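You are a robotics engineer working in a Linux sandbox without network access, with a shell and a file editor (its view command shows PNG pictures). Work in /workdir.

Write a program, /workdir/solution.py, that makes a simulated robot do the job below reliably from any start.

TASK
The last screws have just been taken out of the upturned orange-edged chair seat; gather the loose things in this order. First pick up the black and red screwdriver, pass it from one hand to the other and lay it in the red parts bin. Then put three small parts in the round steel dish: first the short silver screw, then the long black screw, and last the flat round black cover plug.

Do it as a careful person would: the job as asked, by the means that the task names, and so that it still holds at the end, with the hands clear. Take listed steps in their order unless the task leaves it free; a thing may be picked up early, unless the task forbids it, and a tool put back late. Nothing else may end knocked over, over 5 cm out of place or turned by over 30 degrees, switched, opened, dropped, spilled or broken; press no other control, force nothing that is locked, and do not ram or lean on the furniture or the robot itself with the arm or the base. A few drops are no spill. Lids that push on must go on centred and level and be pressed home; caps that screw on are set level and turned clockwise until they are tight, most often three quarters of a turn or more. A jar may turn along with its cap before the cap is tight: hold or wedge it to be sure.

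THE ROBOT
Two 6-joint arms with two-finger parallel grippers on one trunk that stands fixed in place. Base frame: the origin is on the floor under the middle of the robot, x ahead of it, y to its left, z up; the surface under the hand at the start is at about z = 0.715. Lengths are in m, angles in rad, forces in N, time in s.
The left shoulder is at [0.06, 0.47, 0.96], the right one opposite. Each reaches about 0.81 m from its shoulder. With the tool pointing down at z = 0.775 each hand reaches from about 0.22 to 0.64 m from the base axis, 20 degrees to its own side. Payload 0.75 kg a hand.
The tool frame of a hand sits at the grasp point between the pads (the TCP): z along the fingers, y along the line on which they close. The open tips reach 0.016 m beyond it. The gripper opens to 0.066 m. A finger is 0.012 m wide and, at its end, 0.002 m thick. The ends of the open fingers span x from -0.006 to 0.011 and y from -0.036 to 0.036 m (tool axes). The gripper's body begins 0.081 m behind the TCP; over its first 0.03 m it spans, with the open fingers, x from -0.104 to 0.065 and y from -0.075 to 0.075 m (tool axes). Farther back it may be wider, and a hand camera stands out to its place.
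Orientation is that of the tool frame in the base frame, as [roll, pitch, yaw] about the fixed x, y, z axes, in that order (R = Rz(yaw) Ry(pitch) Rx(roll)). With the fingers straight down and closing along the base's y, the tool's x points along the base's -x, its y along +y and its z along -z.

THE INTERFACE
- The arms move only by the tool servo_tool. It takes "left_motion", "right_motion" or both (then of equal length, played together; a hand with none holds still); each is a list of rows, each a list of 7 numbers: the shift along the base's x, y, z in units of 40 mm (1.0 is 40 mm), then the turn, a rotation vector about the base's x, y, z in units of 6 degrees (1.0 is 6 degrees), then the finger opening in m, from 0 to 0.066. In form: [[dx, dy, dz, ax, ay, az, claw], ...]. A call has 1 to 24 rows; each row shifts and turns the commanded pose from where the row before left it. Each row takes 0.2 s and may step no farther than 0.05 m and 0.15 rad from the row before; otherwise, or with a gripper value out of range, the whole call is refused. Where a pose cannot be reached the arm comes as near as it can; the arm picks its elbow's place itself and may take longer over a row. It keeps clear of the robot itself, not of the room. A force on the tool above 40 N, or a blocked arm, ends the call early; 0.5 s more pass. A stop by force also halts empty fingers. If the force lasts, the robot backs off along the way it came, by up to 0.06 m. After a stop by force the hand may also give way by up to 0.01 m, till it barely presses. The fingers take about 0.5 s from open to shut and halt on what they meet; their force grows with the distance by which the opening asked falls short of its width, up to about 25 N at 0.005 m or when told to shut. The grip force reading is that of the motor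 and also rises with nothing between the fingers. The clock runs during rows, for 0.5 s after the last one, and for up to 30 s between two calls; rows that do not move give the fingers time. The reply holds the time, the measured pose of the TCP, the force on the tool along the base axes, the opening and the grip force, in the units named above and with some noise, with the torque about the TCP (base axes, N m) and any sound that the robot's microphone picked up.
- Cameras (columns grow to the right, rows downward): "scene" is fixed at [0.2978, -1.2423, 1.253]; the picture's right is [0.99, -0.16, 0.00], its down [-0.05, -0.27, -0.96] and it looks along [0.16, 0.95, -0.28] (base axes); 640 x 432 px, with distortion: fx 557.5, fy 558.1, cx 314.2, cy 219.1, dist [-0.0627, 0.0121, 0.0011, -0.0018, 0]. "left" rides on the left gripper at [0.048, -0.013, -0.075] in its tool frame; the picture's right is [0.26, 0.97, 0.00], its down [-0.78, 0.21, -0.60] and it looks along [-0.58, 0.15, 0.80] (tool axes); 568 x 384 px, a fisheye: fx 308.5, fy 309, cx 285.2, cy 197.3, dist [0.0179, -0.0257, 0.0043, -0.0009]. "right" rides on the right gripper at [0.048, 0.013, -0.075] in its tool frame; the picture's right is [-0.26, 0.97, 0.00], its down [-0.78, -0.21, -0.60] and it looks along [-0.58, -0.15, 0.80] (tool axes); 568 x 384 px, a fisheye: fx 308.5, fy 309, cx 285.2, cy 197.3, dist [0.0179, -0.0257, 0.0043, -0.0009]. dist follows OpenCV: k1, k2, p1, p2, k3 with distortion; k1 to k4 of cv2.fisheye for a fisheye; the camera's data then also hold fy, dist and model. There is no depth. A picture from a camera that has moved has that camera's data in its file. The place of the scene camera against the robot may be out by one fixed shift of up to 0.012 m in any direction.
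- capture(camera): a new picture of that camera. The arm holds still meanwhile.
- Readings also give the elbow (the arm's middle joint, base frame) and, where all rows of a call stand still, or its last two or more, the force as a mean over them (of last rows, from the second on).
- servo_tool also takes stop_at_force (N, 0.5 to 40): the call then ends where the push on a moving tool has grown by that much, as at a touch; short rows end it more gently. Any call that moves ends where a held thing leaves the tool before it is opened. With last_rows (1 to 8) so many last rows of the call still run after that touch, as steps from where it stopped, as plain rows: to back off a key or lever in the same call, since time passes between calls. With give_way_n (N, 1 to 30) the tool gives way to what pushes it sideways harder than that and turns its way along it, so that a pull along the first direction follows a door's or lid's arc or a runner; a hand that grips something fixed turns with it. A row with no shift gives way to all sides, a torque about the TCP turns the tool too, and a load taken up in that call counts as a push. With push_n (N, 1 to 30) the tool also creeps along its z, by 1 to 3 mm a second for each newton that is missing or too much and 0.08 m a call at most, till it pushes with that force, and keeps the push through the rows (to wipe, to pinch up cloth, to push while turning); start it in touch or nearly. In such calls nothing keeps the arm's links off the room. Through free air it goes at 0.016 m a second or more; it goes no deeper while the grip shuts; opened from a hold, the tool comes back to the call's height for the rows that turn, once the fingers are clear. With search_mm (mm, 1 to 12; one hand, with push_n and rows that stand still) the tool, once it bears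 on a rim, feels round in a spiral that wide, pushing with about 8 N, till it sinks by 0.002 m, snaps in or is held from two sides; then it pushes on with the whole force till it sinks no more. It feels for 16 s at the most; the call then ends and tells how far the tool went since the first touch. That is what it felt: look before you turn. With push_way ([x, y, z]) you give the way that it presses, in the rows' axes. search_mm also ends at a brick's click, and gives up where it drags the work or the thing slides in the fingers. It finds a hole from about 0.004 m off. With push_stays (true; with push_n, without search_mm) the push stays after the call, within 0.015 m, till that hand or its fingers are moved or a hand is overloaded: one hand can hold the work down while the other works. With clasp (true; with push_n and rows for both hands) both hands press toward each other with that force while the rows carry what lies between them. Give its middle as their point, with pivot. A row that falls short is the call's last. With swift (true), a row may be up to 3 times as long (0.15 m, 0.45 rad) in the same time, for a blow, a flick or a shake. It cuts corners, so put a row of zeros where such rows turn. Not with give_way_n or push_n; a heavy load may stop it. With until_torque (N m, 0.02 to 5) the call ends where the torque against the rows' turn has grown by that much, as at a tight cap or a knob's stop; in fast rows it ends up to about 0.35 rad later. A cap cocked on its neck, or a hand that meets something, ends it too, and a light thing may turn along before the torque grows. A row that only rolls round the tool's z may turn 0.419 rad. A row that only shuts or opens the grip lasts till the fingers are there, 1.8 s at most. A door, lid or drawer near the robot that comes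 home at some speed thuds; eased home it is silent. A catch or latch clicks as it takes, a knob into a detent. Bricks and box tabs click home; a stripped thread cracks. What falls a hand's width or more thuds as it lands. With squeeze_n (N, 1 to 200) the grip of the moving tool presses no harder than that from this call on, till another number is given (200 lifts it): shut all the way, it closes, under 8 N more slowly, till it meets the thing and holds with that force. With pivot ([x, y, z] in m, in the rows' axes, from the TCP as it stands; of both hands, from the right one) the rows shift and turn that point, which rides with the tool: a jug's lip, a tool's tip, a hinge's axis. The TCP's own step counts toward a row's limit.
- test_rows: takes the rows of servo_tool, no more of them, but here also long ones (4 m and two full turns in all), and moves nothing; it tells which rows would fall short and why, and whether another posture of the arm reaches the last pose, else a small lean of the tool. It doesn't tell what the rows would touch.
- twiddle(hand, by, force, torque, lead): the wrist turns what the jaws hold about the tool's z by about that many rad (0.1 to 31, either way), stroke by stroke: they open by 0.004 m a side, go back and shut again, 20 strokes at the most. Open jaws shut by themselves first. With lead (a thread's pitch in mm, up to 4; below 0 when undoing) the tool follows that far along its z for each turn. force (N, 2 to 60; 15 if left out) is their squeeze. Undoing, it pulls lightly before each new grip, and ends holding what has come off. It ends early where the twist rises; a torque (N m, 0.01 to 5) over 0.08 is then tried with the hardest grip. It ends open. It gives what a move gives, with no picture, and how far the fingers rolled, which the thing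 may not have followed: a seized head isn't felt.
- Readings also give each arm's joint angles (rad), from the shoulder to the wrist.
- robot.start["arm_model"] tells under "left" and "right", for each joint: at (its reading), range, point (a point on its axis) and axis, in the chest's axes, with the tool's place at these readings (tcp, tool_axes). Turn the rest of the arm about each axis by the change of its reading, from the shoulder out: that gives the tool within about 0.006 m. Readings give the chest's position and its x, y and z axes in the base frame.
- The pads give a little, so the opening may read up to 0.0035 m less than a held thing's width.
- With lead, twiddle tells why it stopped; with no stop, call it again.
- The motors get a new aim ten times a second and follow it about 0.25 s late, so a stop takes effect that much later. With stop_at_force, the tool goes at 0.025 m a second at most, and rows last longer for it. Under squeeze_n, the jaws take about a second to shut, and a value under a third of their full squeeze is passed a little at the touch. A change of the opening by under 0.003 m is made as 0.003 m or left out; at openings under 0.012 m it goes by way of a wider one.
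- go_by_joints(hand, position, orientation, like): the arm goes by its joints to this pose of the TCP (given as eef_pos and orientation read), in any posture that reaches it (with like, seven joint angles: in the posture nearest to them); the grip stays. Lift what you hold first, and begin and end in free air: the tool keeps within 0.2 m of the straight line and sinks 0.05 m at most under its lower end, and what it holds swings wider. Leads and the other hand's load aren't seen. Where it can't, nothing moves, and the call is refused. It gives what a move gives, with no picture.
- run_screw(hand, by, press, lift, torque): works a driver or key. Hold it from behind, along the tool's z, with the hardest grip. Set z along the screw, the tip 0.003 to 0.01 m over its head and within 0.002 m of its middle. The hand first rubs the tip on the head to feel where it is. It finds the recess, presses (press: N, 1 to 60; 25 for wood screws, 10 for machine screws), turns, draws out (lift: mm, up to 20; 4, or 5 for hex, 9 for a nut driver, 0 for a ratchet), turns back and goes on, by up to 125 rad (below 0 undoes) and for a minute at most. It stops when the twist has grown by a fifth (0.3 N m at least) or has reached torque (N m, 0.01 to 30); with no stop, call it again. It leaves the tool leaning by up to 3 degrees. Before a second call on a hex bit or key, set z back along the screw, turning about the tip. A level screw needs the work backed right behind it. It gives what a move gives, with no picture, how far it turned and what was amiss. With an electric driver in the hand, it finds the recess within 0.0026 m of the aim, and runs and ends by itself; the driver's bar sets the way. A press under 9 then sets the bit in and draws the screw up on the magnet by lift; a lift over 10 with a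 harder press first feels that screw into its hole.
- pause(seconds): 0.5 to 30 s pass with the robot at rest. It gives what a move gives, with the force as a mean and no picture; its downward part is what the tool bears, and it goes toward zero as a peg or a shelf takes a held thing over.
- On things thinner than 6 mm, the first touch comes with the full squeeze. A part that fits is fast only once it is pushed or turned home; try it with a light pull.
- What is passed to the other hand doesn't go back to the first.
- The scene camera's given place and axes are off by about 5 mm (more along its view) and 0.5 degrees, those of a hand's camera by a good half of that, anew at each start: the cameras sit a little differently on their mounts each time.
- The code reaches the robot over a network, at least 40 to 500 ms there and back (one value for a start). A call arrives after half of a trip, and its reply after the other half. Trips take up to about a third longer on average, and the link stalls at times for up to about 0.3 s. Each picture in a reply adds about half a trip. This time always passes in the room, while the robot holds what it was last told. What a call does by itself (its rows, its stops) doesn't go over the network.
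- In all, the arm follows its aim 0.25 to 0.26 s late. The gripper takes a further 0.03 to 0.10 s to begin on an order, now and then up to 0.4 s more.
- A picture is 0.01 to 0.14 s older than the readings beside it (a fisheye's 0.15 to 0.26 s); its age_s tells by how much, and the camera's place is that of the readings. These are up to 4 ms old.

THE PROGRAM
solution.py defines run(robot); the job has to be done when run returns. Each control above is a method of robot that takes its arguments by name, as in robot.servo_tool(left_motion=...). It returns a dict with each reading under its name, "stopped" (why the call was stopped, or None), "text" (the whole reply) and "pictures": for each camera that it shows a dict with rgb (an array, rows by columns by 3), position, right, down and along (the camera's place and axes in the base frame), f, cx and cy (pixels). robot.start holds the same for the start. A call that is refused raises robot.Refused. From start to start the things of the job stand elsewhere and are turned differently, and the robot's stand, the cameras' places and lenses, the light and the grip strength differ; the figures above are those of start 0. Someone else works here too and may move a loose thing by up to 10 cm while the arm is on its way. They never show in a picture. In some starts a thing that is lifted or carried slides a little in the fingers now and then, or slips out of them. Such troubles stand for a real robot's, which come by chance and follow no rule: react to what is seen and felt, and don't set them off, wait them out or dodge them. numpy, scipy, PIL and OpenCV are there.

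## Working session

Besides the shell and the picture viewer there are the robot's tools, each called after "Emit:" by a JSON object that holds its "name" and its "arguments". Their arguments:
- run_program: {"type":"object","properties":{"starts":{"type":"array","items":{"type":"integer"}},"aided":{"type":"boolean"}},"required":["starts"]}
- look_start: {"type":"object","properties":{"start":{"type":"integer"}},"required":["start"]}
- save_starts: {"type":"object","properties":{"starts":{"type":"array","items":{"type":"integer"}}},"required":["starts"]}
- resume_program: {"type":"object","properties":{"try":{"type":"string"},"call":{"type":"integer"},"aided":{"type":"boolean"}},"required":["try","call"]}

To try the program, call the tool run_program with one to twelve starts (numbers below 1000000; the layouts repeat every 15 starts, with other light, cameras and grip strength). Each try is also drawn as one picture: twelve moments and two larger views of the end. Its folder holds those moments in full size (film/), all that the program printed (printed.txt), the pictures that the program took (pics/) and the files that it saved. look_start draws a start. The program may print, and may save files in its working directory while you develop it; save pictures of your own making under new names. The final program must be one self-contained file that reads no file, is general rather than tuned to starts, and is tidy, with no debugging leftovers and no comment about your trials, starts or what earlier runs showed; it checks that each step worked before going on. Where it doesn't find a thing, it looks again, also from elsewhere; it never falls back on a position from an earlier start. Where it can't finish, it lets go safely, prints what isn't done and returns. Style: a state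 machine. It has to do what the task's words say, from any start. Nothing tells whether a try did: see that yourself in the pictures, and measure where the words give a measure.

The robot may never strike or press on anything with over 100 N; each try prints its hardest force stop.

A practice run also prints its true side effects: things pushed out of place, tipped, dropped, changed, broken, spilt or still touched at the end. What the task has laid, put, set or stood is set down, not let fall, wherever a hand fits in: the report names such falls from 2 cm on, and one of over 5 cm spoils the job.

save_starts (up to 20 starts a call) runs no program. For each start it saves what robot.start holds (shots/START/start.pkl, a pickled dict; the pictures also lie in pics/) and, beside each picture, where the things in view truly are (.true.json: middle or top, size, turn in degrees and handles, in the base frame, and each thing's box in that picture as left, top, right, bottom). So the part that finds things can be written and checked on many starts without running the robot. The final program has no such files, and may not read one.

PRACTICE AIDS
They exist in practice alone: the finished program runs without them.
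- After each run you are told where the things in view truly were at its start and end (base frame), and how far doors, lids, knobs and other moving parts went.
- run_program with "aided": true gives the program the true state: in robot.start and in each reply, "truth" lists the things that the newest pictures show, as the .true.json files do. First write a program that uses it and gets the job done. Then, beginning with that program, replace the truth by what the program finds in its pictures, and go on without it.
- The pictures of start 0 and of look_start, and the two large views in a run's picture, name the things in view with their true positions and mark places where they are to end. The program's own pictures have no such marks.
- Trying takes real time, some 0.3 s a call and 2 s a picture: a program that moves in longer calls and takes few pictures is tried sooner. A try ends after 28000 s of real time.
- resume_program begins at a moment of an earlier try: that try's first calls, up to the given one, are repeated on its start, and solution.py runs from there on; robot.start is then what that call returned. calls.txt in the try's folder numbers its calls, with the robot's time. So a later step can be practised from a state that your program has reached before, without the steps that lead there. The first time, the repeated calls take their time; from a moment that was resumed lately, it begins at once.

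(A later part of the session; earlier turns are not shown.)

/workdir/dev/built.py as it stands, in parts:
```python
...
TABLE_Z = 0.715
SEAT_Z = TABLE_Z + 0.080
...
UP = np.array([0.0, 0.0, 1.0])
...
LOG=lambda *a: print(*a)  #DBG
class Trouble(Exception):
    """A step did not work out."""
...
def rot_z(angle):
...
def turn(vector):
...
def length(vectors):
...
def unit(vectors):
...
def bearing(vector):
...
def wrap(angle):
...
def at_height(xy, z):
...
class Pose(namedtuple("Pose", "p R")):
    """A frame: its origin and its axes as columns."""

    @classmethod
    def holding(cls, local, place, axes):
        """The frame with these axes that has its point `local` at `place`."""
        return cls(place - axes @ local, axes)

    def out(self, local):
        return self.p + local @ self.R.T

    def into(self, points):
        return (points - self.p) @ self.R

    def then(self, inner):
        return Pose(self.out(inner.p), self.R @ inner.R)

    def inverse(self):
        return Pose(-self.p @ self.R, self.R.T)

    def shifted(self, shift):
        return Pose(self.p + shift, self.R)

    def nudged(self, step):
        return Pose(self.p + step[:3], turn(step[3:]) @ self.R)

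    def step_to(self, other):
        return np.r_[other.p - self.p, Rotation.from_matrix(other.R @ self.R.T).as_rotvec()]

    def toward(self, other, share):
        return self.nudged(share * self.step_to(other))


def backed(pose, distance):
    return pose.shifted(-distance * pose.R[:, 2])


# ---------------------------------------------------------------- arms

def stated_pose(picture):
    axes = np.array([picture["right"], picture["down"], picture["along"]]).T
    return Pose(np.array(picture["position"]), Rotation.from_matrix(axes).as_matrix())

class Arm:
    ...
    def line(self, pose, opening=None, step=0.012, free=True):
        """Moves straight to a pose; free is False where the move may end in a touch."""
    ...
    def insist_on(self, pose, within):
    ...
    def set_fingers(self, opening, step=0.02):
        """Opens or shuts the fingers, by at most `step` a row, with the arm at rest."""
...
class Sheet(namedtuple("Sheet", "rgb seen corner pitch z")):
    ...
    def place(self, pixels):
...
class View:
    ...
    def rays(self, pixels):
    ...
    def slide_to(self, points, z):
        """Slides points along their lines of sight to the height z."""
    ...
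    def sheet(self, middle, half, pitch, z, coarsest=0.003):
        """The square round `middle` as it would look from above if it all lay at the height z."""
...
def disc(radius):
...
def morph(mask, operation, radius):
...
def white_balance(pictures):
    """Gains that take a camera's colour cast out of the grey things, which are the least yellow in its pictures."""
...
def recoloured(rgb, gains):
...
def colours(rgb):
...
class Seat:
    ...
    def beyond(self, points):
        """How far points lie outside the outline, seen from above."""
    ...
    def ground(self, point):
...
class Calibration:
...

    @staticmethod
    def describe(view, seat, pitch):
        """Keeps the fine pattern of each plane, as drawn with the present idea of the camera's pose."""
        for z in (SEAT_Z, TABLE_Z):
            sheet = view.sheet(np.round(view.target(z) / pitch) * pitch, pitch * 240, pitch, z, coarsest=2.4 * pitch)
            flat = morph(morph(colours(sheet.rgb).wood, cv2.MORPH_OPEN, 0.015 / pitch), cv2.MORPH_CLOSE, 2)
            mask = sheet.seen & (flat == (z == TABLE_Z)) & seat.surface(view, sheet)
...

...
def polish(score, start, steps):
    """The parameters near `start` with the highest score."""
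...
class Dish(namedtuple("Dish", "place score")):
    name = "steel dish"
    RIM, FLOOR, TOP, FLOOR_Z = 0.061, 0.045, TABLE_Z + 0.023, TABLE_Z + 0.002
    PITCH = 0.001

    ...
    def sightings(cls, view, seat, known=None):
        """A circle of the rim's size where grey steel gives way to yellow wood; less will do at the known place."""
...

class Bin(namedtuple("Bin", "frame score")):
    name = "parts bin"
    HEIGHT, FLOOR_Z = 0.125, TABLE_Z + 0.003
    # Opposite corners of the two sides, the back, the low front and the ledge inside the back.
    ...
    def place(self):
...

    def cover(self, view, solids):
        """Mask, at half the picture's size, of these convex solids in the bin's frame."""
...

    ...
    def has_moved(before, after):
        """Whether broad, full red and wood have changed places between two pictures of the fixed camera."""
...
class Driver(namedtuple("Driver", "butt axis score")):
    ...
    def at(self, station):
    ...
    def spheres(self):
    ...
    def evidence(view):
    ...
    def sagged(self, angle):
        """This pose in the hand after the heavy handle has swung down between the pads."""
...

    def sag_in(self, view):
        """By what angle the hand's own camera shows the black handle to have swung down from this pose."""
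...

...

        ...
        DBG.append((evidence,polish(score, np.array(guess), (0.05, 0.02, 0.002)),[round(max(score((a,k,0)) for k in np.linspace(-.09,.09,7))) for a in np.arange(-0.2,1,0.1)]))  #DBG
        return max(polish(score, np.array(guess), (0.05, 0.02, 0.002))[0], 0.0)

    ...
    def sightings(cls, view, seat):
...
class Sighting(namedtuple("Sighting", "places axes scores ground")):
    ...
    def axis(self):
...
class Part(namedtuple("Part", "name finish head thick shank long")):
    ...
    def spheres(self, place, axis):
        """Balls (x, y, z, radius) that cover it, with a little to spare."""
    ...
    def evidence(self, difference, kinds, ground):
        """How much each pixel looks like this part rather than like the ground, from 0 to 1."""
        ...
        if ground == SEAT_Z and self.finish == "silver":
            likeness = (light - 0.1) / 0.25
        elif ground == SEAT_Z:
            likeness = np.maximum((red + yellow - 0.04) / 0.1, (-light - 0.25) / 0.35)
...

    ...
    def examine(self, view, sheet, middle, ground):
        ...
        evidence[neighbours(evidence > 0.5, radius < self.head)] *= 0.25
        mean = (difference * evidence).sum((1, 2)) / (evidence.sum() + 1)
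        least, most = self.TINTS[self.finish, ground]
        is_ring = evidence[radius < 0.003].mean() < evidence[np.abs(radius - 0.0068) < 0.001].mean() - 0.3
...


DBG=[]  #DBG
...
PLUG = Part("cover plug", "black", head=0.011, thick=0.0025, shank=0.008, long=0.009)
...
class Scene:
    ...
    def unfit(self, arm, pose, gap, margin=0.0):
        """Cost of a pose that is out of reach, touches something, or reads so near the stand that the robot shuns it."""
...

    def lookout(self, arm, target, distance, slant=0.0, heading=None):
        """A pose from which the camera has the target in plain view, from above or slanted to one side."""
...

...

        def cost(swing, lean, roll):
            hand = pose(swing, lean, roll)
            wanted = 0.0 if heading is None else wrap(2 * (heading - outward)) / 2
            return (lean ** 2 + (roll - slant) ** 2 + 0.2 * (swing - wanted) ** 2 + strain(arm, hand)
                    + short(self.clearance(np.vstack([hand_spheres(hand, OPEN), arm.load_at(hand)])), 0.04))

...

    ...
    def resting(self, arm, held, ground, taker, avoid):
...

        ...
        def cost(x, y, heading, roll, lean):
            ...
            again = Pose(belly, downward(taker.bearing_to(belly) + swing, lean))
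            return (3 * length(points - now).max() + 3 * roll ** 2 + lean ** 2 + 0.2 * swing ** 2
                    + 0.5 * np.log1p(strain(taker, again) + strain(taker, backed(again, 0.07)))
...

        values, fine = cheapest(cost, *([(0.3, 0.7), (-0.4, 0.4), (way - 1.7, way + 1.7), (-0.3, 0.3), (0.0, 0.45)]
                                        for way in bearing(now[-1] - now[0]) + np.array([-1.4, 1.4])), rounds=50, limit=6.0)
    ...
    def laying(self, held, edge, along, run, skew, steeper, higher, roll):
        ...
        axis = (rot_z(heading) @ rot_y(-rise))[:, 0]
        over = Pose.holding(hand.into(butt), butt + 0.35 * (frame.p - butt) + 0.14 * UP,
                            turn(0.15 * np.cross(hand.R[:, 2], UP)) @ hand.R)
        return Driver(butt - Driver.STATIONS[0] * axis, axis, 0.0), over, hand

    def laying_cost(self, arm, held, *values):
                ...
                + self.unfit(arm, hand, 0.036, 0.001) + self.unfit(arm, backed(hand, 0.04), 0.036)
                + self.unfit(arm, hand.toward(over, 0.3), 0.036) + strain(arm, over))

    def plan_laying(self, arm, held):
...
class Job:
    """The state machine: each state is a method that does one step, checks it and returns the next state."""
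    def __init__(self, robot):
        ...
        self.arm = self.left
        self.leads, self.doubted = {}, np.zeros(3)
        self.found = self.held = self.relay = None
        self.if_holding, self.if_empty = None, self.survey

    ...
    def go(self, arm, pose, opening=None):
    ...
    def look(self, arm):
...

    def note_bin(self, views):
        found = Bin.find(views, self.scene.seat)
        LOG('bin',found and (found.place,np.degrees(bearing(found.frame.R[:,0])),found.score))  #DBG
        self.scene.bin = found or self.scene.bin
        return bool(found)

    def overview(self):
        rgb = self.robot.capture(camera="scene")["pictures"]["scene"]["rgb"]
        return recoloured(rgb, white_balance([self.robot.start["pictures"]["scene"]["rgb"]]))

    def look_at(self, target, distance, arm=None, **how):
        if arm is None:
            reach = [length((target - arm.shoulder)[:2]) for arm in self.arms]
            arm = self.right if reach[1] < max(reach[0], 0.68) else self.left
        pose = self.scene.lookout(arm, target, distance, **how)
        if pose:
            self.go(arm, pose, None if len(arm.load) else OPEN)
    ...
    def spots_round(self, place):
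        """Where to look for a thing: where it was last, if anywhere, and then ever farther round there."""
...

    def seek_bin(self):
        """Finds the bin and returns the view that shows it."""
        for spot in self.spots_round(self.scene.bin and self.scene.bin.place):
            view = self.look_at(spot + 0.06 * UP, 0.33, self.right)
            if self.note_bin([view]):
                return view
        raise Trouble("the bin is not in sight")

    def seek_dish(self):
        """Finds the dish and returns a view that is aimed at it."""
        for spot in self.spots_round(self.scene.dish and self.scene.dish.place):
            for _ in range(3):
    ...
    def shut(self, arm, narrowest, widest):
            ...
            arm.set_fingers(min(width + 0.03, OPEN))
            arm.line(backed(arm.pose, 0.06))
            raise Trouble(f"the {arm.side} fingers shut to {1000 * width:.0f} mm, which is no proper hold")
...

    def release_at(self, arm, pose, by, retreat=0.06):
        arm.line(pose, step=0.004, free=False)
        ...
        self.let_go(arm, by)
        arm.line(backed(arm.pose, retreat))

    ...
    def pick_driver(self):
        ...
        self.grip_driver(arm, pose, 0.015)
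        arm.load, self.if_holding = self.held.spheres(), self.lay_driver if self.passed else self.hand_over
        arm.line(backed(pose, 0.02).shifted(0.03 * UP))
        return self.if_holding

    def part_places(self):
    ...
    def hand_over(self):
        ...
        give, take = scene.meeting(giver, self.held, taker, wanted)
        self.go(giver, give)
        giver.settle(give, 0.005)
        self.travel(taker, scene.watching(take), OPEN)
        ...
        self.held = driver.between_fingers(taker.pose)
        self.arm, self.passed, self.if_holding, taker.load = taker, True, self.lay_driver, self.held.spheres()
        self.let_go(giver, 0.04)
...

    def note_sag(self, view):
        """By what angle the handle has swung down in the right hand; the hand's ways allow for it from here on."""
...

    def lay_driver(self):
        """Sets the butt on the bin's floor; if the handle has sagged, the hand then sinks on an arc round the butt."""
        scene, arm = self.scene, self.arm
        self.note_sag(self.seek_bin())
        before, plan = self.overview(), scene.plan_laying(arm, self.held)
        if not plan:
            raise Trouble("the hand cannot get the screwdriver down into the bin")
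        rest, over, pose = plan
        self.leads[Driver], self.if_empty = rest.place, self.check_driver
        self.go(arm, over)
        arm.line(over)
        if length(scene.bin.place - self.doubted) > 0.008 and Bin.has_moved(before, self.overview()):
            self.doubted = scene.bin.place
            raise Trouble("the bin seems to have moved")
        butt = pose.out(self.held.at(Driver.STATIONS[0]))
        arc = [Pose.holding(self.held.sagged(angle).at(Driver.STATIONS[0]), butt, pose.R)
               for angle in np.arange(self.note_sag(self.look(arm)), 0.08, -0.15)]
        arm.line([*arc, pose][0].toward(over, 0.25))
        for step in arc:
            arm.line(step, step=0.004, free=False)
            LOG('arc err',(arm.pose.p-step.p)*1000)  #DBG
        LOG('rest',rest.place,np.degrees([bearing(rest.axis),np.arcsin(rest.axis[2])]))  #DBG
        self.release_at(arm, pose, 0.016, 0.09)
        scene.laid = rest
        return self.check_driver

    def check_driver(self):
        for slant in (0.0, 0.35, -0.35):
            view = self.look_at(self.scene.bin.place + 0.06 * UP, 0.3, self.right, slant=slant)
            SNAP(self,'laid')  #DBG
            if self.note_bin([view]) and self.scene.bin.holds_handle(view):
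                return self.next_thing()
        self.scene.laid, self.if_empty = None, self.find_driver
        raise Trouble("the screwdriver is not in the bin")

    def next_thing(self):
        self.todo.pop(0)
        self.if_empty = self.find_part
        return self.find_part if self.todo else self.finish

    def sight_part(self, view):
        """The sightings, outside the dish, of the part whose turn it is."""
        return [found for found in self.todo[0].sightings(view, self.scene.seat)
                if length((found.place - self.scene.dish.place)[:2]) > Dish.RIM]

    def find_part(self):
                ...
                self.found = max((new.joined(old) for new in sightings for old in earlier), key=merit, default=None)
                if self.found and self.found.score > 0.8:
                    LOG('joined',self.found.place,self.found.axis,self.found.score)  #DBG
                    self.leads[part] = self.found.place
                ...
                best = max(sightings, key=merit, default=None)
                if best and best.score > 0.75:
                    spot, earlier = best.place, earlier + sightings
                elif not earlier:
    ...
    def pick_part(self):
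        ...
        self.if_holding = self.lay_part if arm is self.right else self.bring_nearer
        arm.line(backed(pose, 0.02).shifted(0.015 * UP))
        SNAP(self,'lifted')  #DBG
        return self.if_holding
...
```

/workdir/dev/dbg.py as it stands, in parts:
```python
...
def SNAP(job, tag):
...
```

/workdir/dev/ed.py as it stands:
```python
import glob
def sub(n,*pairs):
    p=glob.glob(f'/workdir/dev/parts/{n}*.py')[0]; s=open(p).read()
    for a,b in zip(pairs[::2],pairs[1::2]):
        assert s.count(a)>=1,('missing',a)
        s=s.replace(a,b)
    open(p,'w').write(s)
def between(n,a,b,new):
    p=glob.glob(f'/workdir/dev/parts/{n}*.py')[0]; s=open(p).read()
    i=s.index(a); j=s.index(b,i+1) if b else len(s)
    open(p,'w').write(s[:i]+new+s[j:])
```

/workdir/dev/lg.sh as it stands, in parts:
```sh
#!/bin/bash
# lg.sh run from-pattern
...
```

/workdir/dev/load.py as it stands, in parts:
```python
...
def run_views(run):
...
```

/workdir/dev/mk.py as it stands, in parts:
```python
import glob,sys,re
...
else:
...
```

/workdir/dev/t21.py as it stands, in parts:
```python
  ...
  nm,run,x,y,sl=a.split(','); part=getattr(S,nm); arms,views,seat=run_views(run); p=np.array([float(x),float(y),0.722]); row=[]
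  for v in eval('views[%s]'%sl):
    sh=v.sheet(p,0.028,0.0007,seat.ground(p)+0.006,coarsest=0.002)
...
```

```bash
cd /workdir/dev; export OMP_NUM_THREADS=1; python - <<'EOF'
from ed import *
sub('50','(-0.3, 0.3), (0.0, 0.45)]','(-0.3, 0.3), (0.0, 0.4)]')
sub('40','''class Bin(namedtuple("Bin", "frame score")):
    name = "parts bin"
''','''class Bin(namedtuple("Bin", "frame maps")):
    """The bin's frame, and the views it rests on, each with a map that is 1 for red and -1 for other colours."""

''')
between('40','''    @classmethod
    def find(cls, views, seat):''','    def cover(self','''    @classmethod
    def find(cls, views, seat, known=None):
        """Fits the bin to the red in these views, along with those of the known bin if they all agree."""
        maps, spots = [], []
        for view in views:
            kinds, clear = colours(view.rgb), view.clear() > 0
            rows, columns = np.nonzero(morph(kinds.red & clear, cv2.MORPH_OPEN, 6)[::4, ::4])
            places = view.slide_to(view.camera.p + view.rays(4.0 * np.c_[columns, rows]), TABLE_Z + 0.06)
            places = places[(seat.beyond(places) > 0) & (length(places - view.camera.p) < 0.7)]
            if len(places) > 60:
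                spots.append(places)
                maps.append((view, ((2.0 * kinds.red - 1) * (clear & ~kinds.orange))[::2, ::2].copy()))
        if not maps:
            return None
        middle = np.median(np.vstack(spots), axis=0)
        alone = cls.fitted(maps, [Pose(middle, rot_z(yaw)) for yaw in np.arange(4) * np.pi / 4])
        if alone.match(maps) < 0.55 * sum((evidence > 0).sum() for _, evidence in maps):
            return None
        joint = known and cls.fitted(known.maps + maps, [known.frame, alone.frame])
        LOG('bin agree',joint and round(joint.match(maps) / alone.match(maps),3))  #DBG
        return joint if joint and joint.match(maps) > 0.85 * alone.match(maps) else alone

    @classmethod
    def fitted(cls, maps, guesses):
        def placed(values):
            return cls(Pose(at_height(values, TABLE_Z), rot_z(values[2])), maps)

        def score(values):
            return placed(values).match(maps)

        best = max((polish(score, np.r_[guess.p[:2], bearing(guess.R[:, 0])], (0.03, 0.03, 0.3)) for guess in guesses),
                   key=score)
        return placed(max((polish(score, best + [0, 0, yaw], (0.01, 0.01, 0.1)) for yaw in np.arange(4) * np.pi / 2),
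                          key=score))

    def match(self, maps):
        return sum(evidence[self.cover(view, self.OUTLINES)].sum() for view, evidence in maps)

''')
sub('40','''    def sag_in(self''','''    def swept(self):
        """Balls that cover it in the hand, however far its butt may swing down."""
        return np.vstack([self.sagged(angle).spheres()[0] for angle in (1.4, 1.05, 0.7, 0.35)] + [self.spheres()])

    def sag_in(self''')
sub('50','''        over = Pose.holding(hand.into(butt), butt + 0.35 * (frame.p - butt) + 0.14 * UP,
                            turn(0.15 * np.cross(hand.R[:, 2], UP)) @ hand.R)
        return Driver(butt - Driver.STATIONS[0] * axis, axis, 0.0), over, hand''','''        over = Pose.holding(hand.into(butt), butt + 0.35 * (frame.p - butt), turn(0.15 * np.cross(hand.R[:, 2], UP)) @ hand.R)
        over = over._replace(p=at_height(over.p, TABLE_Z + Bin.HEIGHT + Driver.NECK + 0.012))
        return Driver(butt - Driver.STATIONS[0] * axis, axis, 0.0), over, hand''',
 'self.unfit(arm, hand.toward(over, 0.3), 0.036)','self.unfit(arm, hand.toward(over, 0.22), 0.036)')
between('60','    def note_bin(self','    def look_at(self','''    def note_bin(self, views):
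        found = Bin.find(views, self.scene.seat, self.scene.bin)
        LOG('bin',found and (found.place,round(np.degrees(bearing(found.frame.R[:,0]))),len(found.maps)))  #DBG
        self.scene.bin = found or self.scene.bin
        return bool(found)

    def bin_moved(self):
        """Whether the fixed camera shows the bin elsewhere than last time; the earlier views of it then count no more."""
        before, self.overview = self.overview, self.robot.capture(camera="scene")["pictures"]["scene"]["rgb"]
        gains = white_balance([before])
        moved = Bin.has_moved(recoloured(before, gains), recoloured(self.overview, gains))
        if moved and self.scene.bin:
            self.scene.bin = self.scene.bin._replace(maps=[])
        return moved

''')
between('60','    def seek_bin(self','    def seek_dish(self','''    def seek_bin(self):
        """Looks at the bin, and from further sides if fewer than three views show it where it now stands."""
        self.bin_moved()
        if not any(self.note_bin([self.look_at(spot + 0.06 * UP, 0.35, self.right)])
                   for spot in self.spots_round(self.scene.bin and self.scene.bin.place)):
            raise Trouble("the bin is not in sight")
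        for ahead, slant in ((-0.06, 0.35), (0.06, -0.35), (-0.06, -0.35)):
            if len(self.scene.bin.maps) < 3:
                self.note_bin([self.look_at(self.scene.bin.place + [ahead, 0.0, 0.06], 0.35, self.right, slant=slant)])

''')
between('60','    def note_sag(self','    def check_driver(self','''    def lay_driver(self):
        scene, arm = self.scene, self.arm
        self.seek_bin()
        plan = scene.plan_laying(arm, self.held)
        if not plan:
            raise Trouble("the hand cannot get the screwdriver down into the bin")
        rest, over, pose = plan
        self.leads[Driver], self.if_empty = rest.place, self.check_driver
        self.go(arm, over)
        if self.bin_moved() and length(scene.bin.place - self.doubted) > 0.008:
            self.doubted = scene.bin.place
            raise Trouble("the bin seems to have moved")
        LOG('rest',rest.place,np.degrees([bearing(rest.axis),np.arcsin(rest.axis[2])]))  #DBG
        self.lower_driver(arm, over, pose)
        SNAP(self,'pre-release')  #DBG
        self.let_go(arm, 0.016)
        scene.laid = rest
        arm.line(backed(arm.pose, 0.09))
        return self.check_driver

    def lower_driver(self, arm, over, pose):
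        """Sets the butt on the bin's floor; if the handle has sagged, the hand then sinks on an arc round the butt."""
        def butt(sag):
            return self.held.sagged(sag).at(Driver.STATIONS[0])

        mouth = at_height(over.out(butt(0.0)), TABLE_Z + Bin.HEIGHT + 0.03)
        entry = Pose.holding(butt(self.held.sag_in(self.look(arm))), mouth, over.R)
        arm.line(entry)
        arc = [Pose.holding(butt(sag), pose.out(butt(0.0)), pose.R)
               for sag in [*np.arange(1.1 * self.held.sag_in(self.look(arm)), 0.09, -0.12), 0.0]]
        arm.line(arc[0].toward(entry, 0.25))
        for step in [arc[0].toward(entry, 0.08)] + arc:
            arm.line(step, step=0.004, free=False)
            LOG('arc err',(arm.pose.p-step.p)*1000,round(1000*length(arm.pose.p - pose.p)))  #DBG
            if length(arm.pose.p - pose.p) > 0.028:
                arm.insist_on(step, 0.014)
            elif length(arm.pose.p - step.p) > 0.008:
                break

''')
sub('40','''        return max(polish(score, np.array(guess), (0.05, 0.02, 0.002))[0], 0.0)''','''        LOG('sag',DBG[-1][1])  #DBG
        return max(polish(score, np.array(guess), (0.05, 0.02, 0.002))[0], 0.0)''')
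sub('60','''        self.leads, self.doubted = {}, np.zeros(3)
''','''        self.leads, self.doubted = {}, np.zeros(3)
        self.overview = robot.start["pictures"]["scene"]["rgb"]
''','''        arm.load, self.if_holding = self.held.spheres(), self.lay_driver if self.passed else self.hand_over
        arm.line(backed(pose, 0.02).shifted(0.03 * UP))
        return self.if_holding
''','''        if self.passed:
            arm.load, self.if_holding = self.held.swept(), self.lay_driver
            self.lift(arm, 0.03)
        else:
            arm.load, self.if_holding = self.held.spheres(), self.hand_over
        return self.if_holding
''','''        self.go(giver, give)
''','''        self.lift(giver, 0.03)
        self.go(giver, give)
''','taker, True, self.lay_driver, self.held.spheres()','taker, True, self.lay_driver, self.held.swept()',
'''        arm.line(backed(pose, 0.02).shifted(0.015 * UP))
''','''        self.lift(arm, 0.015)
''','''    @staticmethod
    def let_go(''','''    @staticmethod
    def lift(arm, height):
        arm.line(backed(arm.pose, 0.02).shifted(height * UP))

    @staticmethod
    def let_go(''','def release_at(self, arm, pose, by, retreat=0.06):','def release_at(self, arm, pose, by):','backed(arm.pose, retreat)','backed(arm.pose, 0.06)')
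EOF
grep -n "\.name\b" parts/*.py | cut -c1-120; cat > t39.py <<'EOF'
from load import *
from built import *
from truth import truth
import built
built.LOG=lambda *a: print('  agree',a[1],end='') if a[0]=='bin agree' and a[1] else 0
for run in sys.argv[1:]:
    arms,views,seat=run_views(run); T=truth(int(run.split('start')[1])%15)['parts bin']
    def show(b): return '%s %.0f n%d'%(((b.place-T['centre'])[:2]*1000).round(),np.degrees(wrap(bearing(b.frame.R[:,0])-np.radians(T['yaw']))),len(b.maps))
    t=time.process_time(); b=Bin.find(views[:11],seat); print(run,show(b),'%.1fs'%(time.process_time()-t),end='')
    v=[v for v in views if len(v.load)>5 and v.arm.side=='right'][0]
    t=time.process_time(); j=Bin.find([v],seat,b); print(' ->',show(j),'%.1fs'%(time.process_time()-t))
EOF
python t39.py 027_start4{5,7,9} 027_start5{1,3,4}
```

```text
parts/60_job.py:46:        print("Not put away: " + ", ".join(thing.name for thing in self.todo) if self.todo else "All 
parts/60_job.py:348:        raise Trouble(f"the {part.name} is not in sight")
parts/60_job.py:359:        raise Trouble(f"the {self.todo[0].name} is out of reach")
parts/60_job.py:391:            raise Trouble(f"the {self.todo[0].name} is no longer where it was")
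parts/60_job.py:431:            raise Trouble(f"the {part.name} is not in the dish")
027_start45 [10.  7.] 1 n7 0.9s  agree 0.995 -> [ 9. 10.] 1 n8 0.7s
027_start47 [ 0. -5.] -1 n8 1.1s  agree 0.989 -> [ 1. -3.] -1 n9 0.9s
027_start49 [12.  5.] 0 n6 0.7s  agree 0.981 -> [12.  5.] 0 n7 0.6s
027_start51 [ 4. -5.] -2 n8 0.9s  agree 0.998 -> [ 4. -5.] -0 n9 0.8s
027_start53 [9. 1.] 0 n7 0.9s  agree 0.994 -> [9. 1.] 0 n8 0.7s
027_start54 [ 1. -4.] -0 n7 0.9s  agree 0.995 -> [-1. -2.] 0 n8 0.7s
```

```bash
cd /workdir/dev; export OMP_NUM_THREADS=1; python - <<'EOF'
from ed import *
sub('40','> 0.85 * alone.match(maps)','> 0.92 * alone.match(maps)','''    name = "steel dish"
''','')
EOF
cat t21.py; cat > t40.py <<'EOF'
from load import *
from built import *
import built
# t40.py PART run:x,y:slice ...
part=eval(sys.argv[1]); ims=[];lab=[]
for a in sys.argv[2:]:
    run,xy,sl=a.split('@'); p=np.array(eval(xy)); arms,views,seat=run_views(run); g=seat.ground(p)
    for v in eval('views[%s]'%sl):
        sh=v.sheet(p,0.03,0.001,g+0.006,coarsest=0.0016)
        if sh.seen.mean()<0.7: continue
        DBG.clear(); part.sightings(v,seat)
        c=[d for d in DBG if length(d[0].place[:2]-p)<0.02 and d[0].ground==g]
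        if not c:
            w=v.sheet(p,0.0295,0.0007,g+0.006).rgb; ims.append(cv2.resize(np.vstack([w,0*w]),(128,256))); lab.append('%d none'%views.index(v)); continue
        s,w,e,m=max(c,key=lambda d:d[0].score)
        ims.append(cv2.resize(np.vstack([w,np.dstack([e*255]*3).astype(np.uint8)]),(128,256))); lab.append('%d %.2f %s'%(views.index(v),s.score,'%d'%np.degrees(bearing(s.axis)) if abs(s.axis[2])<.9 else 'up' if s.axis[2]>0 else 'dn'))
        if s.score<0: print(lab[-1],m.round(2))
montage(ims[:48],12,'m.png',lab)
EOF
python t40.py SHORT_SCREW 027_start49@0.393,0.09@23:90
```

```text
from load import *
from built import *
# t21.py PART run x y [slice]
ims=[];lab=[]
for a in sys.argv[1:]:
  nm,run,x,y,sl=a.split(','); part=getattr(S,nm); arms,views,seat=run_views(run); p=np.array([float(x),float(y),0.722]); row=[]
  for v in eval('views[%s]'%sl):
    sh=v.sheet(p,0.028,0.0007,seat.ground(p)+0.006,coarsest=0.002)
    if sh.seen[15:65,15:65].mean()<0.95: continue
    S.DBG.clear(); part.sightings(v,seat); near=[d for d in S.DBG if length((d[0].place-p)[:2])<0.02]
    if not near: row.append(f'{views.index(v)}:none'); ims.append(sh.rgb); lab.append(str(views.index(v)))
    for s,w,e,mean in near:
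        row.append(f"{views.index(v)}:{s.score:.2f}{'UD'[int(s.axis[2]<0)] if abs(s.axis[2])>.9 else '@%d'%np.degrees(bearing(s.axis))}"+(str(mean.round(2)) if s.score<0 else str(((s.place-p)[:2]*1000).round())))
        ims.append(np.hstack([w,np.dstack([e*255]*3).astype(np.uint8)])); lab.append('%d %.2f'%(views.index(v),s.score))
  print(nm,run,' '.join(row))
montage(ims,8,'m.png',lab)
```

View /workdir/dev/m.png

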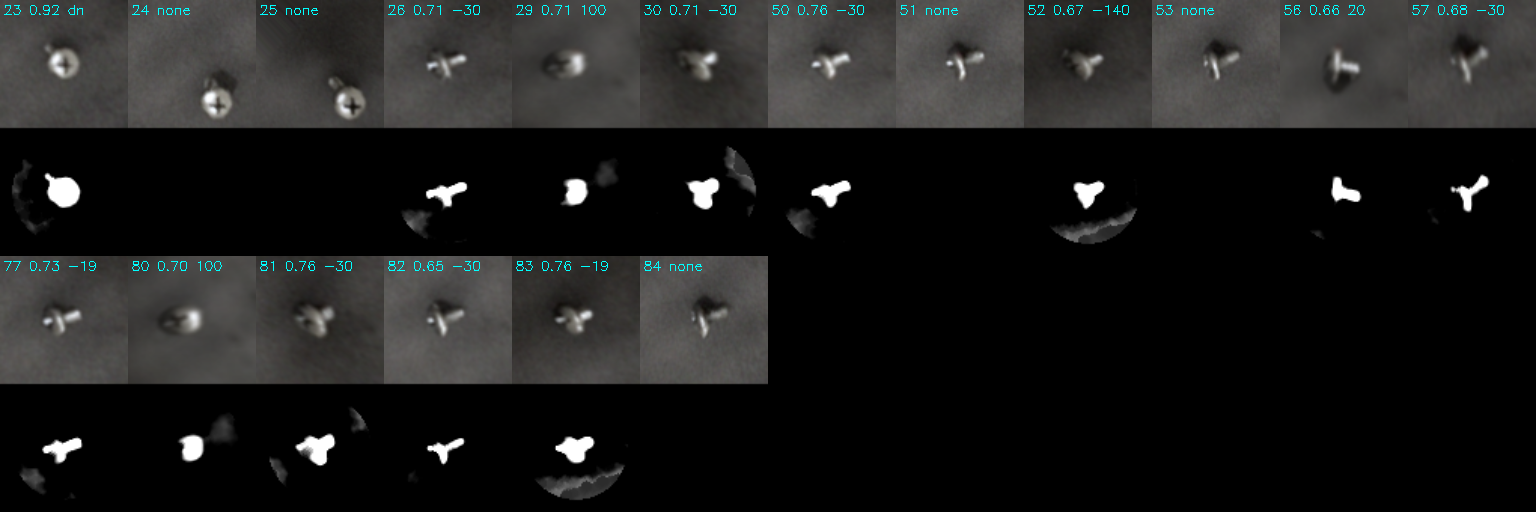

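```bash
cd /workdir/dev; export OMP_NUM_THREADS=1; python - <<'EOF'
from ed import *
sub('40','''            likeness = (light - 0.1) / 0.25
''','''            bright = (light - 0.14) / 0.22
            likeness = np.maximum(bright, np.minimum(cv2.dilate(bright, disc(7)) - 1, (-light - 0.22) / 0.25))
''','''        mean = (difference * evidence).sum((1, 2)) / (evidence.sum() + 1)
''','''        weight = evidence * (difference[0] > 0) if (self.finish, ground) == ("silver", SEAT_Z) else evidence
        mean = (difference * weight).sum((1, 2)) / (weight.sum() + 1)
''')
EOF
python t40.py SHORT_SCREW 027_start49@0.398,0.095@23:90 027_start45@0.444,0.15@15:23 027_start47@0.4,0.113@15:23 027_start50@0.4,0.089@15:23 027_start52@0.414,0.2@15:23 027_start54@0.45,0.003@16:25 027_start55@0.4,0.236@15:23
```

```text
(no output)
```

View /workdir/dev/m.png

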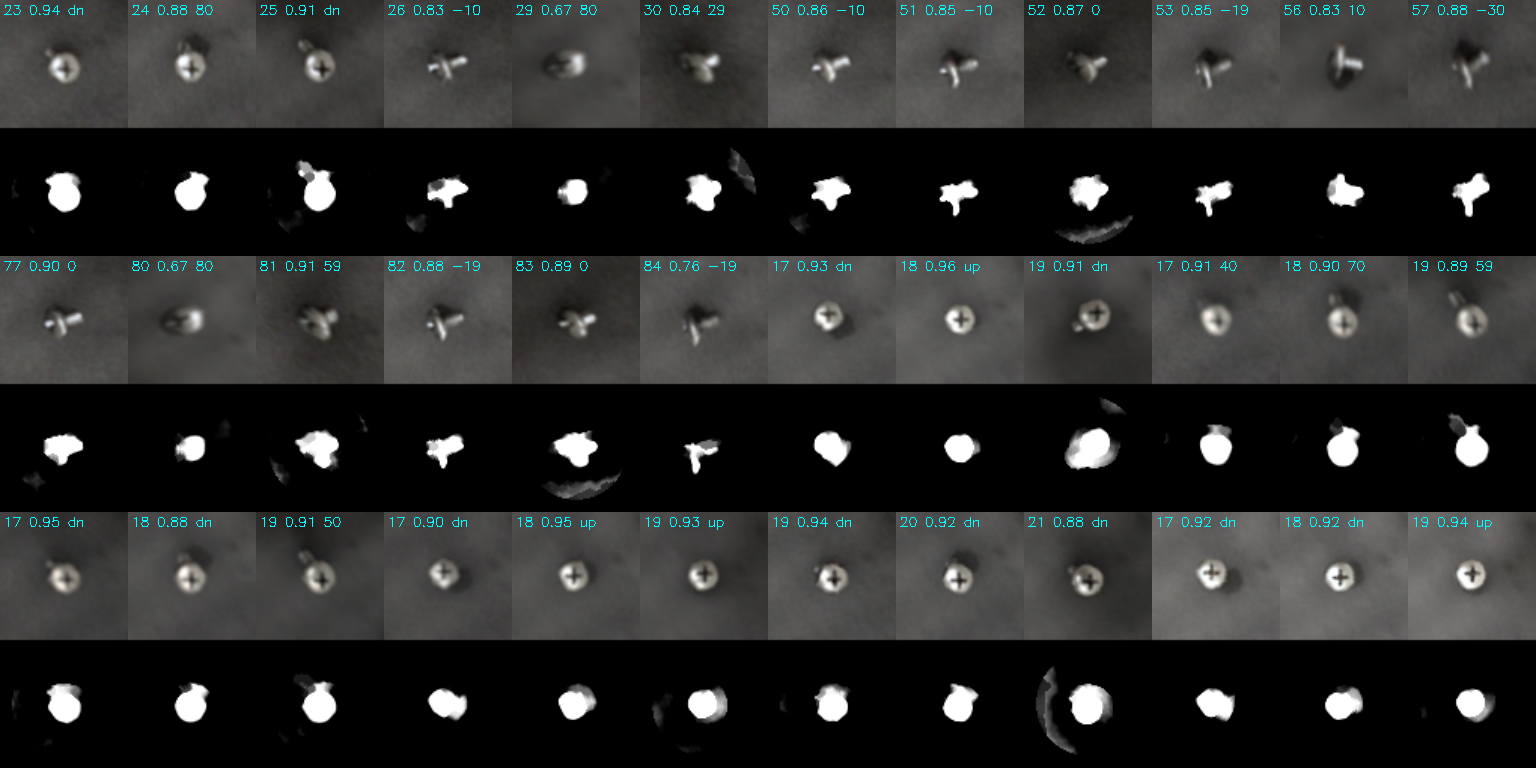

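```bash
cd /workdir/dev; export OMP_NUM_THREADS=1; grep -n "def bulk" -A5 parts/20_view.py;  grep -n "def morph" -A4 parts/20_view.py; python - <<'EOF'
from ed import *
sub('40','''            bright = (light - 0.14) / 0.22
            likeness = np.maximum(bright, np.minimum(cv2.dilate(bright, disc(7)) - 1, (-light - 0.22) / 0.25))
''','''            # An upright head is bright all over; on its side the screw also mirrors the dark cloth.
            bright = (light - 0.12) / 0.23
            upright = morph(bulk(morph(bright > 0.5, cv2.MORPH_CLOSE, 3), 7), cv2.MORPH_DILATE, 8)
            likeness = np.maximum(bright, np.minimum(cv2.dilate(bright, disc(7)) - 1, (-light - 0.22) / 0.25) * ~upright)
''')
sub('60','''                if self.found and self.found.score > 0.8:
''','''                if self.found and self.found.score > self.demand(self.found):
''','''                if best and best.score > 0.75:
''','''                if best and best.score > self.demand(best) - 0.05:
''','''        """The sightings, outside the dish, of the part whose turn it is."""
        return [found for found in self.todo[0].sightings(view, self.scene.seat)
                if length((found.place - self.scene.dish.place)[:2]) > Dish.RIM]
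''','''        """The sightings, within reach and outside the dish, of the part whose turn it is."""
        return [found for found in self.todo[0].sightings(view, self.scene.seat)
                if length((found.place - self.scene.dish.place)[:2]) > Dish.RIM and min(self.reaches(found.place)) < 0.73]

    def demand(self, found):
        """The score that a sighting needs; after a setback, less will do near where the part was last."""
        near = length((found.place - self.leads.get(self.todo[0], np.inf))[:2]) < 0.1
        return 0.72 if near and self.setbacks[len(self.todo)] else 0.8
''','''    def look_at(self, target, distance, arm=None, **how):
        if arm is None:
            reach = [length((target - arm.shoulder)[:2]) for arm in self.arms]
            arm = self.right if reach[1] < max(reach[0], 0.68) else self.left
        pose = self.scene.lookout(arm, target, distance, **how)
''','''    def reaches(self, place):
        return [length((place - arm.shoulder)[:2]) for arm in self.arms]

    def look_at(self, target, distance, arm=None, slant=0.0):
        if arm is None:
            left, right = self.reaches(target)
            arm = self.right if right < max(left, 0.68) else self.left
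        pose = self.scene.lookout(arm, target, distance, slant)
''')
sub('50','def lookout(self, arm, target, distance, slant=0.0, heading=None):','def lookout(self, arm, target, distance, slant):',
'''            wanted = 0.0 if heading is None else wrap(2 * (heading - outward)) / 2
''','','0.2 * (swing - wanted) ** 2','0.2 * swing ** 2')
EOF
grep -n "heading=" parts/*.py; python t40.py SHORT_SCREW 027_start49@0.398,0.095@23:90 027_start45@0.444,0.15@15:23 027_start47@0.4,0.113@15:23 027_start50@0.4,0.089@15:23 027_start52@0.414,0.2@15:23 027_start54@0.45,0.003@16:25 027_start55@0.4,0.236@15:23
```

```text
122:def bulk(mask, radius):
123-    """The part of a mask that discs of this radius fit into."""
124-    core = cv2.distanceTransform(mask.astype(np.uint8), cv2.DIST_L2, 5) > radius
125-    return cv2.distanceTransform((~core).astype(np.uint8), cv2.DIST_L2, 5) <= radius + 1
126-
127-
118:def morph(mask, operation, radius):
119-    return cv2.morphologyEx(mask.astype(np.uint8), operation, disc(radius)) > 0
120-
121-
122-def bulk(mask, radius):
```

View /workdir/dev/m.png

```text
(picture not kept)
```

```bash
cd /workdir/dev; python mk.py log; cat > x6.py <<'EOF'

_drops = Counter(); _rng = np.random.default_rng(1)
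MOST_SETBACKS = 6
_pick = Job.pick_part
def pick_part(self):
    nxt = _pick(self)
    key = (self.todo[0].name, self.found.ground)
    if _drops[key] < (2 if self.todo[0] is PLUG else 1):
        _drops[key] += 1
        arm = self.arm
        for k in range(20):
            goal = Pose(arm.pose.p + 0.008 * UP, arm.pose.R @ turn([*(unit(_rng.normal(size=2)) * (0.8 - 0.03 * k)), 0]))
            if self.scene.unfit(arm, goal, 0.03, 0.01) < 0.3: arm.line(goal); break
        LOG('DROP', key)
        arm.set_fingers(0.03); arm.set_fingers(0.0)
    return nxt
Job.pick_part = pick_part
_moved = Job.bin_moved
def bin_moved(self):
    r = _moved(self)
    if not _drops['bin']:
        _drops['bin'] = 1; self.scene.bin = Bin(self.scene.bin.frame.nudged(np.array([0.05, -0.05, 0, 0, 0, 0.6])), [])
    return r
Job.bin_moved = bin_moved
EOF
```

```text
(no output)
```

Emit:
{"name": "run_program", "arguments": {"starts": [49,51]}}

```text
start 49: the program ran to its end; ended at 367 s after 132 calls; force stops 0; side effects: none; picture: runs/028_start49/film.png
truly, at the start (base frame, m): cross-head screwdriver middle [0.566, 0.166, 0.808], turned -172.0 degrees; parts bin middle [0.682, -0.322, 0.777], turned -170.0 degrees; short screw middle [0.4, 0.098, 0.802], turned -90.0 degrees; parts dish middle [0.381, -0.247, 0.727], turned -60.0 degrees; long screw middle [0.419, -0.022, 0.8], turned -90.0 degrees; cover plug middle [0.256, -0.055, 0.719], turned -134.0 degrees; front left wheel pair middle [0.35, 0.868, 0.964], turned to 0.0 degrees (shut 0.0, open 360.0); castor middle [0.373, 0.884, 0.965], turned -70.0 degrees; front right castor hole middle [0.587, 0.853, 0.981], turned to 0.0 degrees (shut 0.0, open 360.0); castor middle [0.293, 0.975,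 0.965], turned -120.0 degrees; front right wheel pair middle [0.266, 0.982, 0.964], turned to 0.0 degrees (shut 0.0, open 360.0)
truly, at the end (base frame, m): cross-head screwdriver middle [0.714, -0.315, 0.807], turned 8.0 degrees; parts bin middle [0.682, -0.322, 0.778], turned -171.0 degrees; short screw middle [0.373, -0.238, 0.724], turned -114.0 degrees; parts dish middle [0.382, -0.247, 0.727], turned -60.0 degrees; long screw middle [0.398, -0.251, 0.724], turned 131.0 degrees; cover plug middle [0.371, -0.267, 0.723], turned -144.0 degrees; washer middle [0.3, -0.352, 0.716], turned -90.0 degrees; back left armrest hole middle [0.522, 0.27, 0.787], slid to -0.0002 (shut 0.0, open 0.0); front left wheel pair middle [0.35, 0.868, 0.964], turned to 0.0 degrees (shut 0.0, open 360.0); castor middle [0.373, 0.884, 0.965], turned -70.0 degrees; seat plate middle [0.595, -0.685, 0.746], turned -90.0 degrees; tilt tension knob middle [0.647, -0.685, 0.764], turned to 0.0 degrees (shut 0.0, open 720.0)
truly, parts that move: front left wheel pair turns from 0 (shut) to 360 (open) degrees: 0 at the start, 0 to 0 on the way, 0 at the end; front right castor hole turns from 0 (shut) to 360 (open) degrees: 0 at the start, 0 to 0 on the way, 0 at the end; front right wheel pair turns from 0 (shut) to 360 (open) degrees: 0 at the start, 0 to 0 on the way, 0 at the end; front left armrest hole slides from 0 (shut) to 0 (open) mm: -0 at the start, -0 to -0 on the way, -0 at the end; front left plate hole slides from 0 (shut) to 0 (open) mm: -0 at the start, -0.2 to -0 on the way, -0.2 at the end; front right plate hole slides from 0 (shut) to 0 (open) mm: -0 at the start, -0.2 to -0 on the way, -0.2 at the end; back right armrest hole slides from 0 (shut) to 0 (open) mm: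 -0 at the start, -0.2 to -0 on the way, -0.2 at the end; back left armrest hole slides from 0 (shut) to 0 (open) mm: -0 at the start, -0.2 to -0 on the way, -0.2 at the end
All put away.

start 51: the program ran to its end; ended at 532 s after 186 calls; force stops 0; side effects: none; picture: runs/028_start51/film.png
truly, at the start (base frame, m): cross-head screwdriver middle [0.716, 0.268, 0.808], turned -172.0 degrees; parts bin middle [0.713, -0.304, 0.777], turned -89.0 degrees; short screw middle [0.55, 0.2, 0.802], turned -90.0 degrees; parts dish middle [0.467, -0.162, 0.727], turned 168.0 degrees; long screw middle [0.569, 0.08, 0.8], turned -90.0 degrees; cover plug middle [0.313, -0.102, 0.719], turned 15.0 degrees; front left wheel pair middle [0.4, 0.918, 0.964], turned to 0.0 degrees (shut 0.0, open 360.0); castor middle [0.423, 0.934, 0.965], turned -70.0 degrees; washer middle [0.45, -0.25, 0.716], turned -90.0 degrees; castor middle [0.343, 1.025, 0.965], turned -120.0 degrees; front right wheel pair middle [0.316, 1.032, 0.964], turned to 0.0 degrees (shut 0.0, open 360.0); front right castor hole middle [0.637, 0.903, 0.981], turned to 0.0 degrees (shut 0.0, open 360.0)
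truly, at the end (base frame, m): cross-head screwdriver middle [0.672, -0.273, 0.807], turned 86.0 degrees; parts bin middle [0.713, -0.304, 0.778], turned -89.0 degrees; short screw middle [0.457, -0.145, 0.724], turned 138.0 degrees; parts dish middle [0.467, -0.162, 0.727], turned 168.0 degrees; long screw middle [0.473, -0.188, 0.724], turned 126.0 degrees; cover plug middle [0.449, -0.169, 0.723], turned -3.0 degrees; washer middle [0.45, -0.25, 0.716], turned -90.0 degrees; seat plate middle [0.645, -0.635, 0.746], turned -90.0 degrees
truly, parts that move: front left wheel pair turns from 0 (shut) to 360 (open) degrees: 0 at the start, 0 to 0 on the way, 0 at the end; front right wheel pair turns from 0 (shut) to 360 (open) degrees: 0 at the start, 0 to 0 on the way, 0 at the end; front right castor hole turns from 0 (shut) to 360 (open) degrees: 0 at the start, 0 to 0 on the way, 0 at the end; front right armrest hole slides from 0 (shut) to 0 (open) mm: -0 at the start, -0.2 to -0 on the way, -0.2 at the end; front left armrest hole slides from 0 (shut) to 0 (open) mm: -0 at the start, -0.2 to -0 on the way, -0.2 at the end; tilt tension knob turns from 0 (shut) to 720 (open) degrees: 0 at the start, 0 to 0 on the way, 0 at the end; front left plate hole slides from 0 (shut) to 0 (open) mm: -0 at the start, -0.2 to -0 on the way, -0.2 at the end; front right plate hole slides from 0 (shut) to 0 (open) mm: -0 at the start, -0 to -0 on the way, -0 at the end
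All put away.
```

```bash
cd /workdir/dev; for r in 028_start49 028_start51; do ./lg.sh $r "STATE pick_driver" "lookout\|dish\|approach\|STATE\|meet" | sed '/handle area/,$d' | cut -c1-110; echo; done; python mk.py log x6.py
```

```text
[27 69] cheapest pinch 0.35 [0.571 0.499] 448
[29 74] still there [0.4892 0. ]
[33 84] gap left 0.03
[33 84] cheapest neck_grip 0.27 [ 0.012 3.056 -0.017 0.116 0.078 0.02 0. 0.172] 8176
[39 131] seen_again [ 0.9164 2.6613 -30.7282] [0.7701 0.6359]
[46 147] gap right 0.0234
[49 152] bin change 0
[53 165] bin agree 0.999
[53 165] bin (([ 0.693, -0.317, 0.715]), -169, 7)
[53 165] cheapest plan_laying 0.27 [ 3.068 -0.001 0.115 -0.025 0.02 0. -0.147] 5488
[56 198] bin change 0
[56 198] rest [ 0.7206 -0.3115 0.8037] [ 9.2991 43.2431]
[57 198] sag [-0.0114 0.0291 0.0005]
[59 200] sag [-0.0069 0.0327 0.0004]
[61 206] arc err [-2.0753 -0.7349 -3.6394] 8
[62 208] arc err [1.6422 0.3267 5.5678] 6
[67 222] bin agree 0.998
[67 222] bin (([ 0.6924, -0.3175, 0.715 ]), -169, 8)

[27 75] cheapest pinch 201.24 [0.122 0.5 ] 728
[27 75] cheapest pinch 0.52 [0.351 0.639] 392
[29 81] still there [0.6637 0.7083]
[33 92] gap left 0.0244
[33 92] cheapest resting 1.13 [ 0.658 0.312 -2.609 0.008 0.397] 2450
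[36 106] release err [-0.3279 -0.4066 1.3305]
[40 116] cheapest pinch 0.33 [0.837 0.493] 476
[42 122] still there [0.4874 0. ]
[46 133] gap left 0.0302
[46 133] cheapest neck_grip 0.28 [-0.004 3.041 0.05 0.116 -0.064 0.02 0. -0.326] 8176
[53 182] seen_again [-1.4429 6.6688 12.3429] [0.8508 0.5589]
[58 196] gap right 0.0229
[61 202] bin change 0
[65 214] bin agree 0.997
[65 214] bin (([ 0.719 , -0.3098, 0.715 ]), -90, 9)
[65 214] cheapest plan_laying 0.28 [ 3.089 0.047 0.116 -0.025 0.02 0. -0.394] 6664
[68 245] bin change 0
[68 245] rest [ 0.6711 -0.2814 0.8036] [88.2429 43.2051]
[69 245] sag [0.0096 0.0372 0.0005]
[71 248] sag [ 0.0652 -0.0635 0.0008]
[73 256] arc err [-0.2279 0.3331 1.6136] 13
[74 258] arc err [-0.7606 0.7393 1.6534] 2
[79 270] bin agree 0.981
[79 270] bin (([ 0.7188, -0.309 , 0.715 ]), -90, 10)
```

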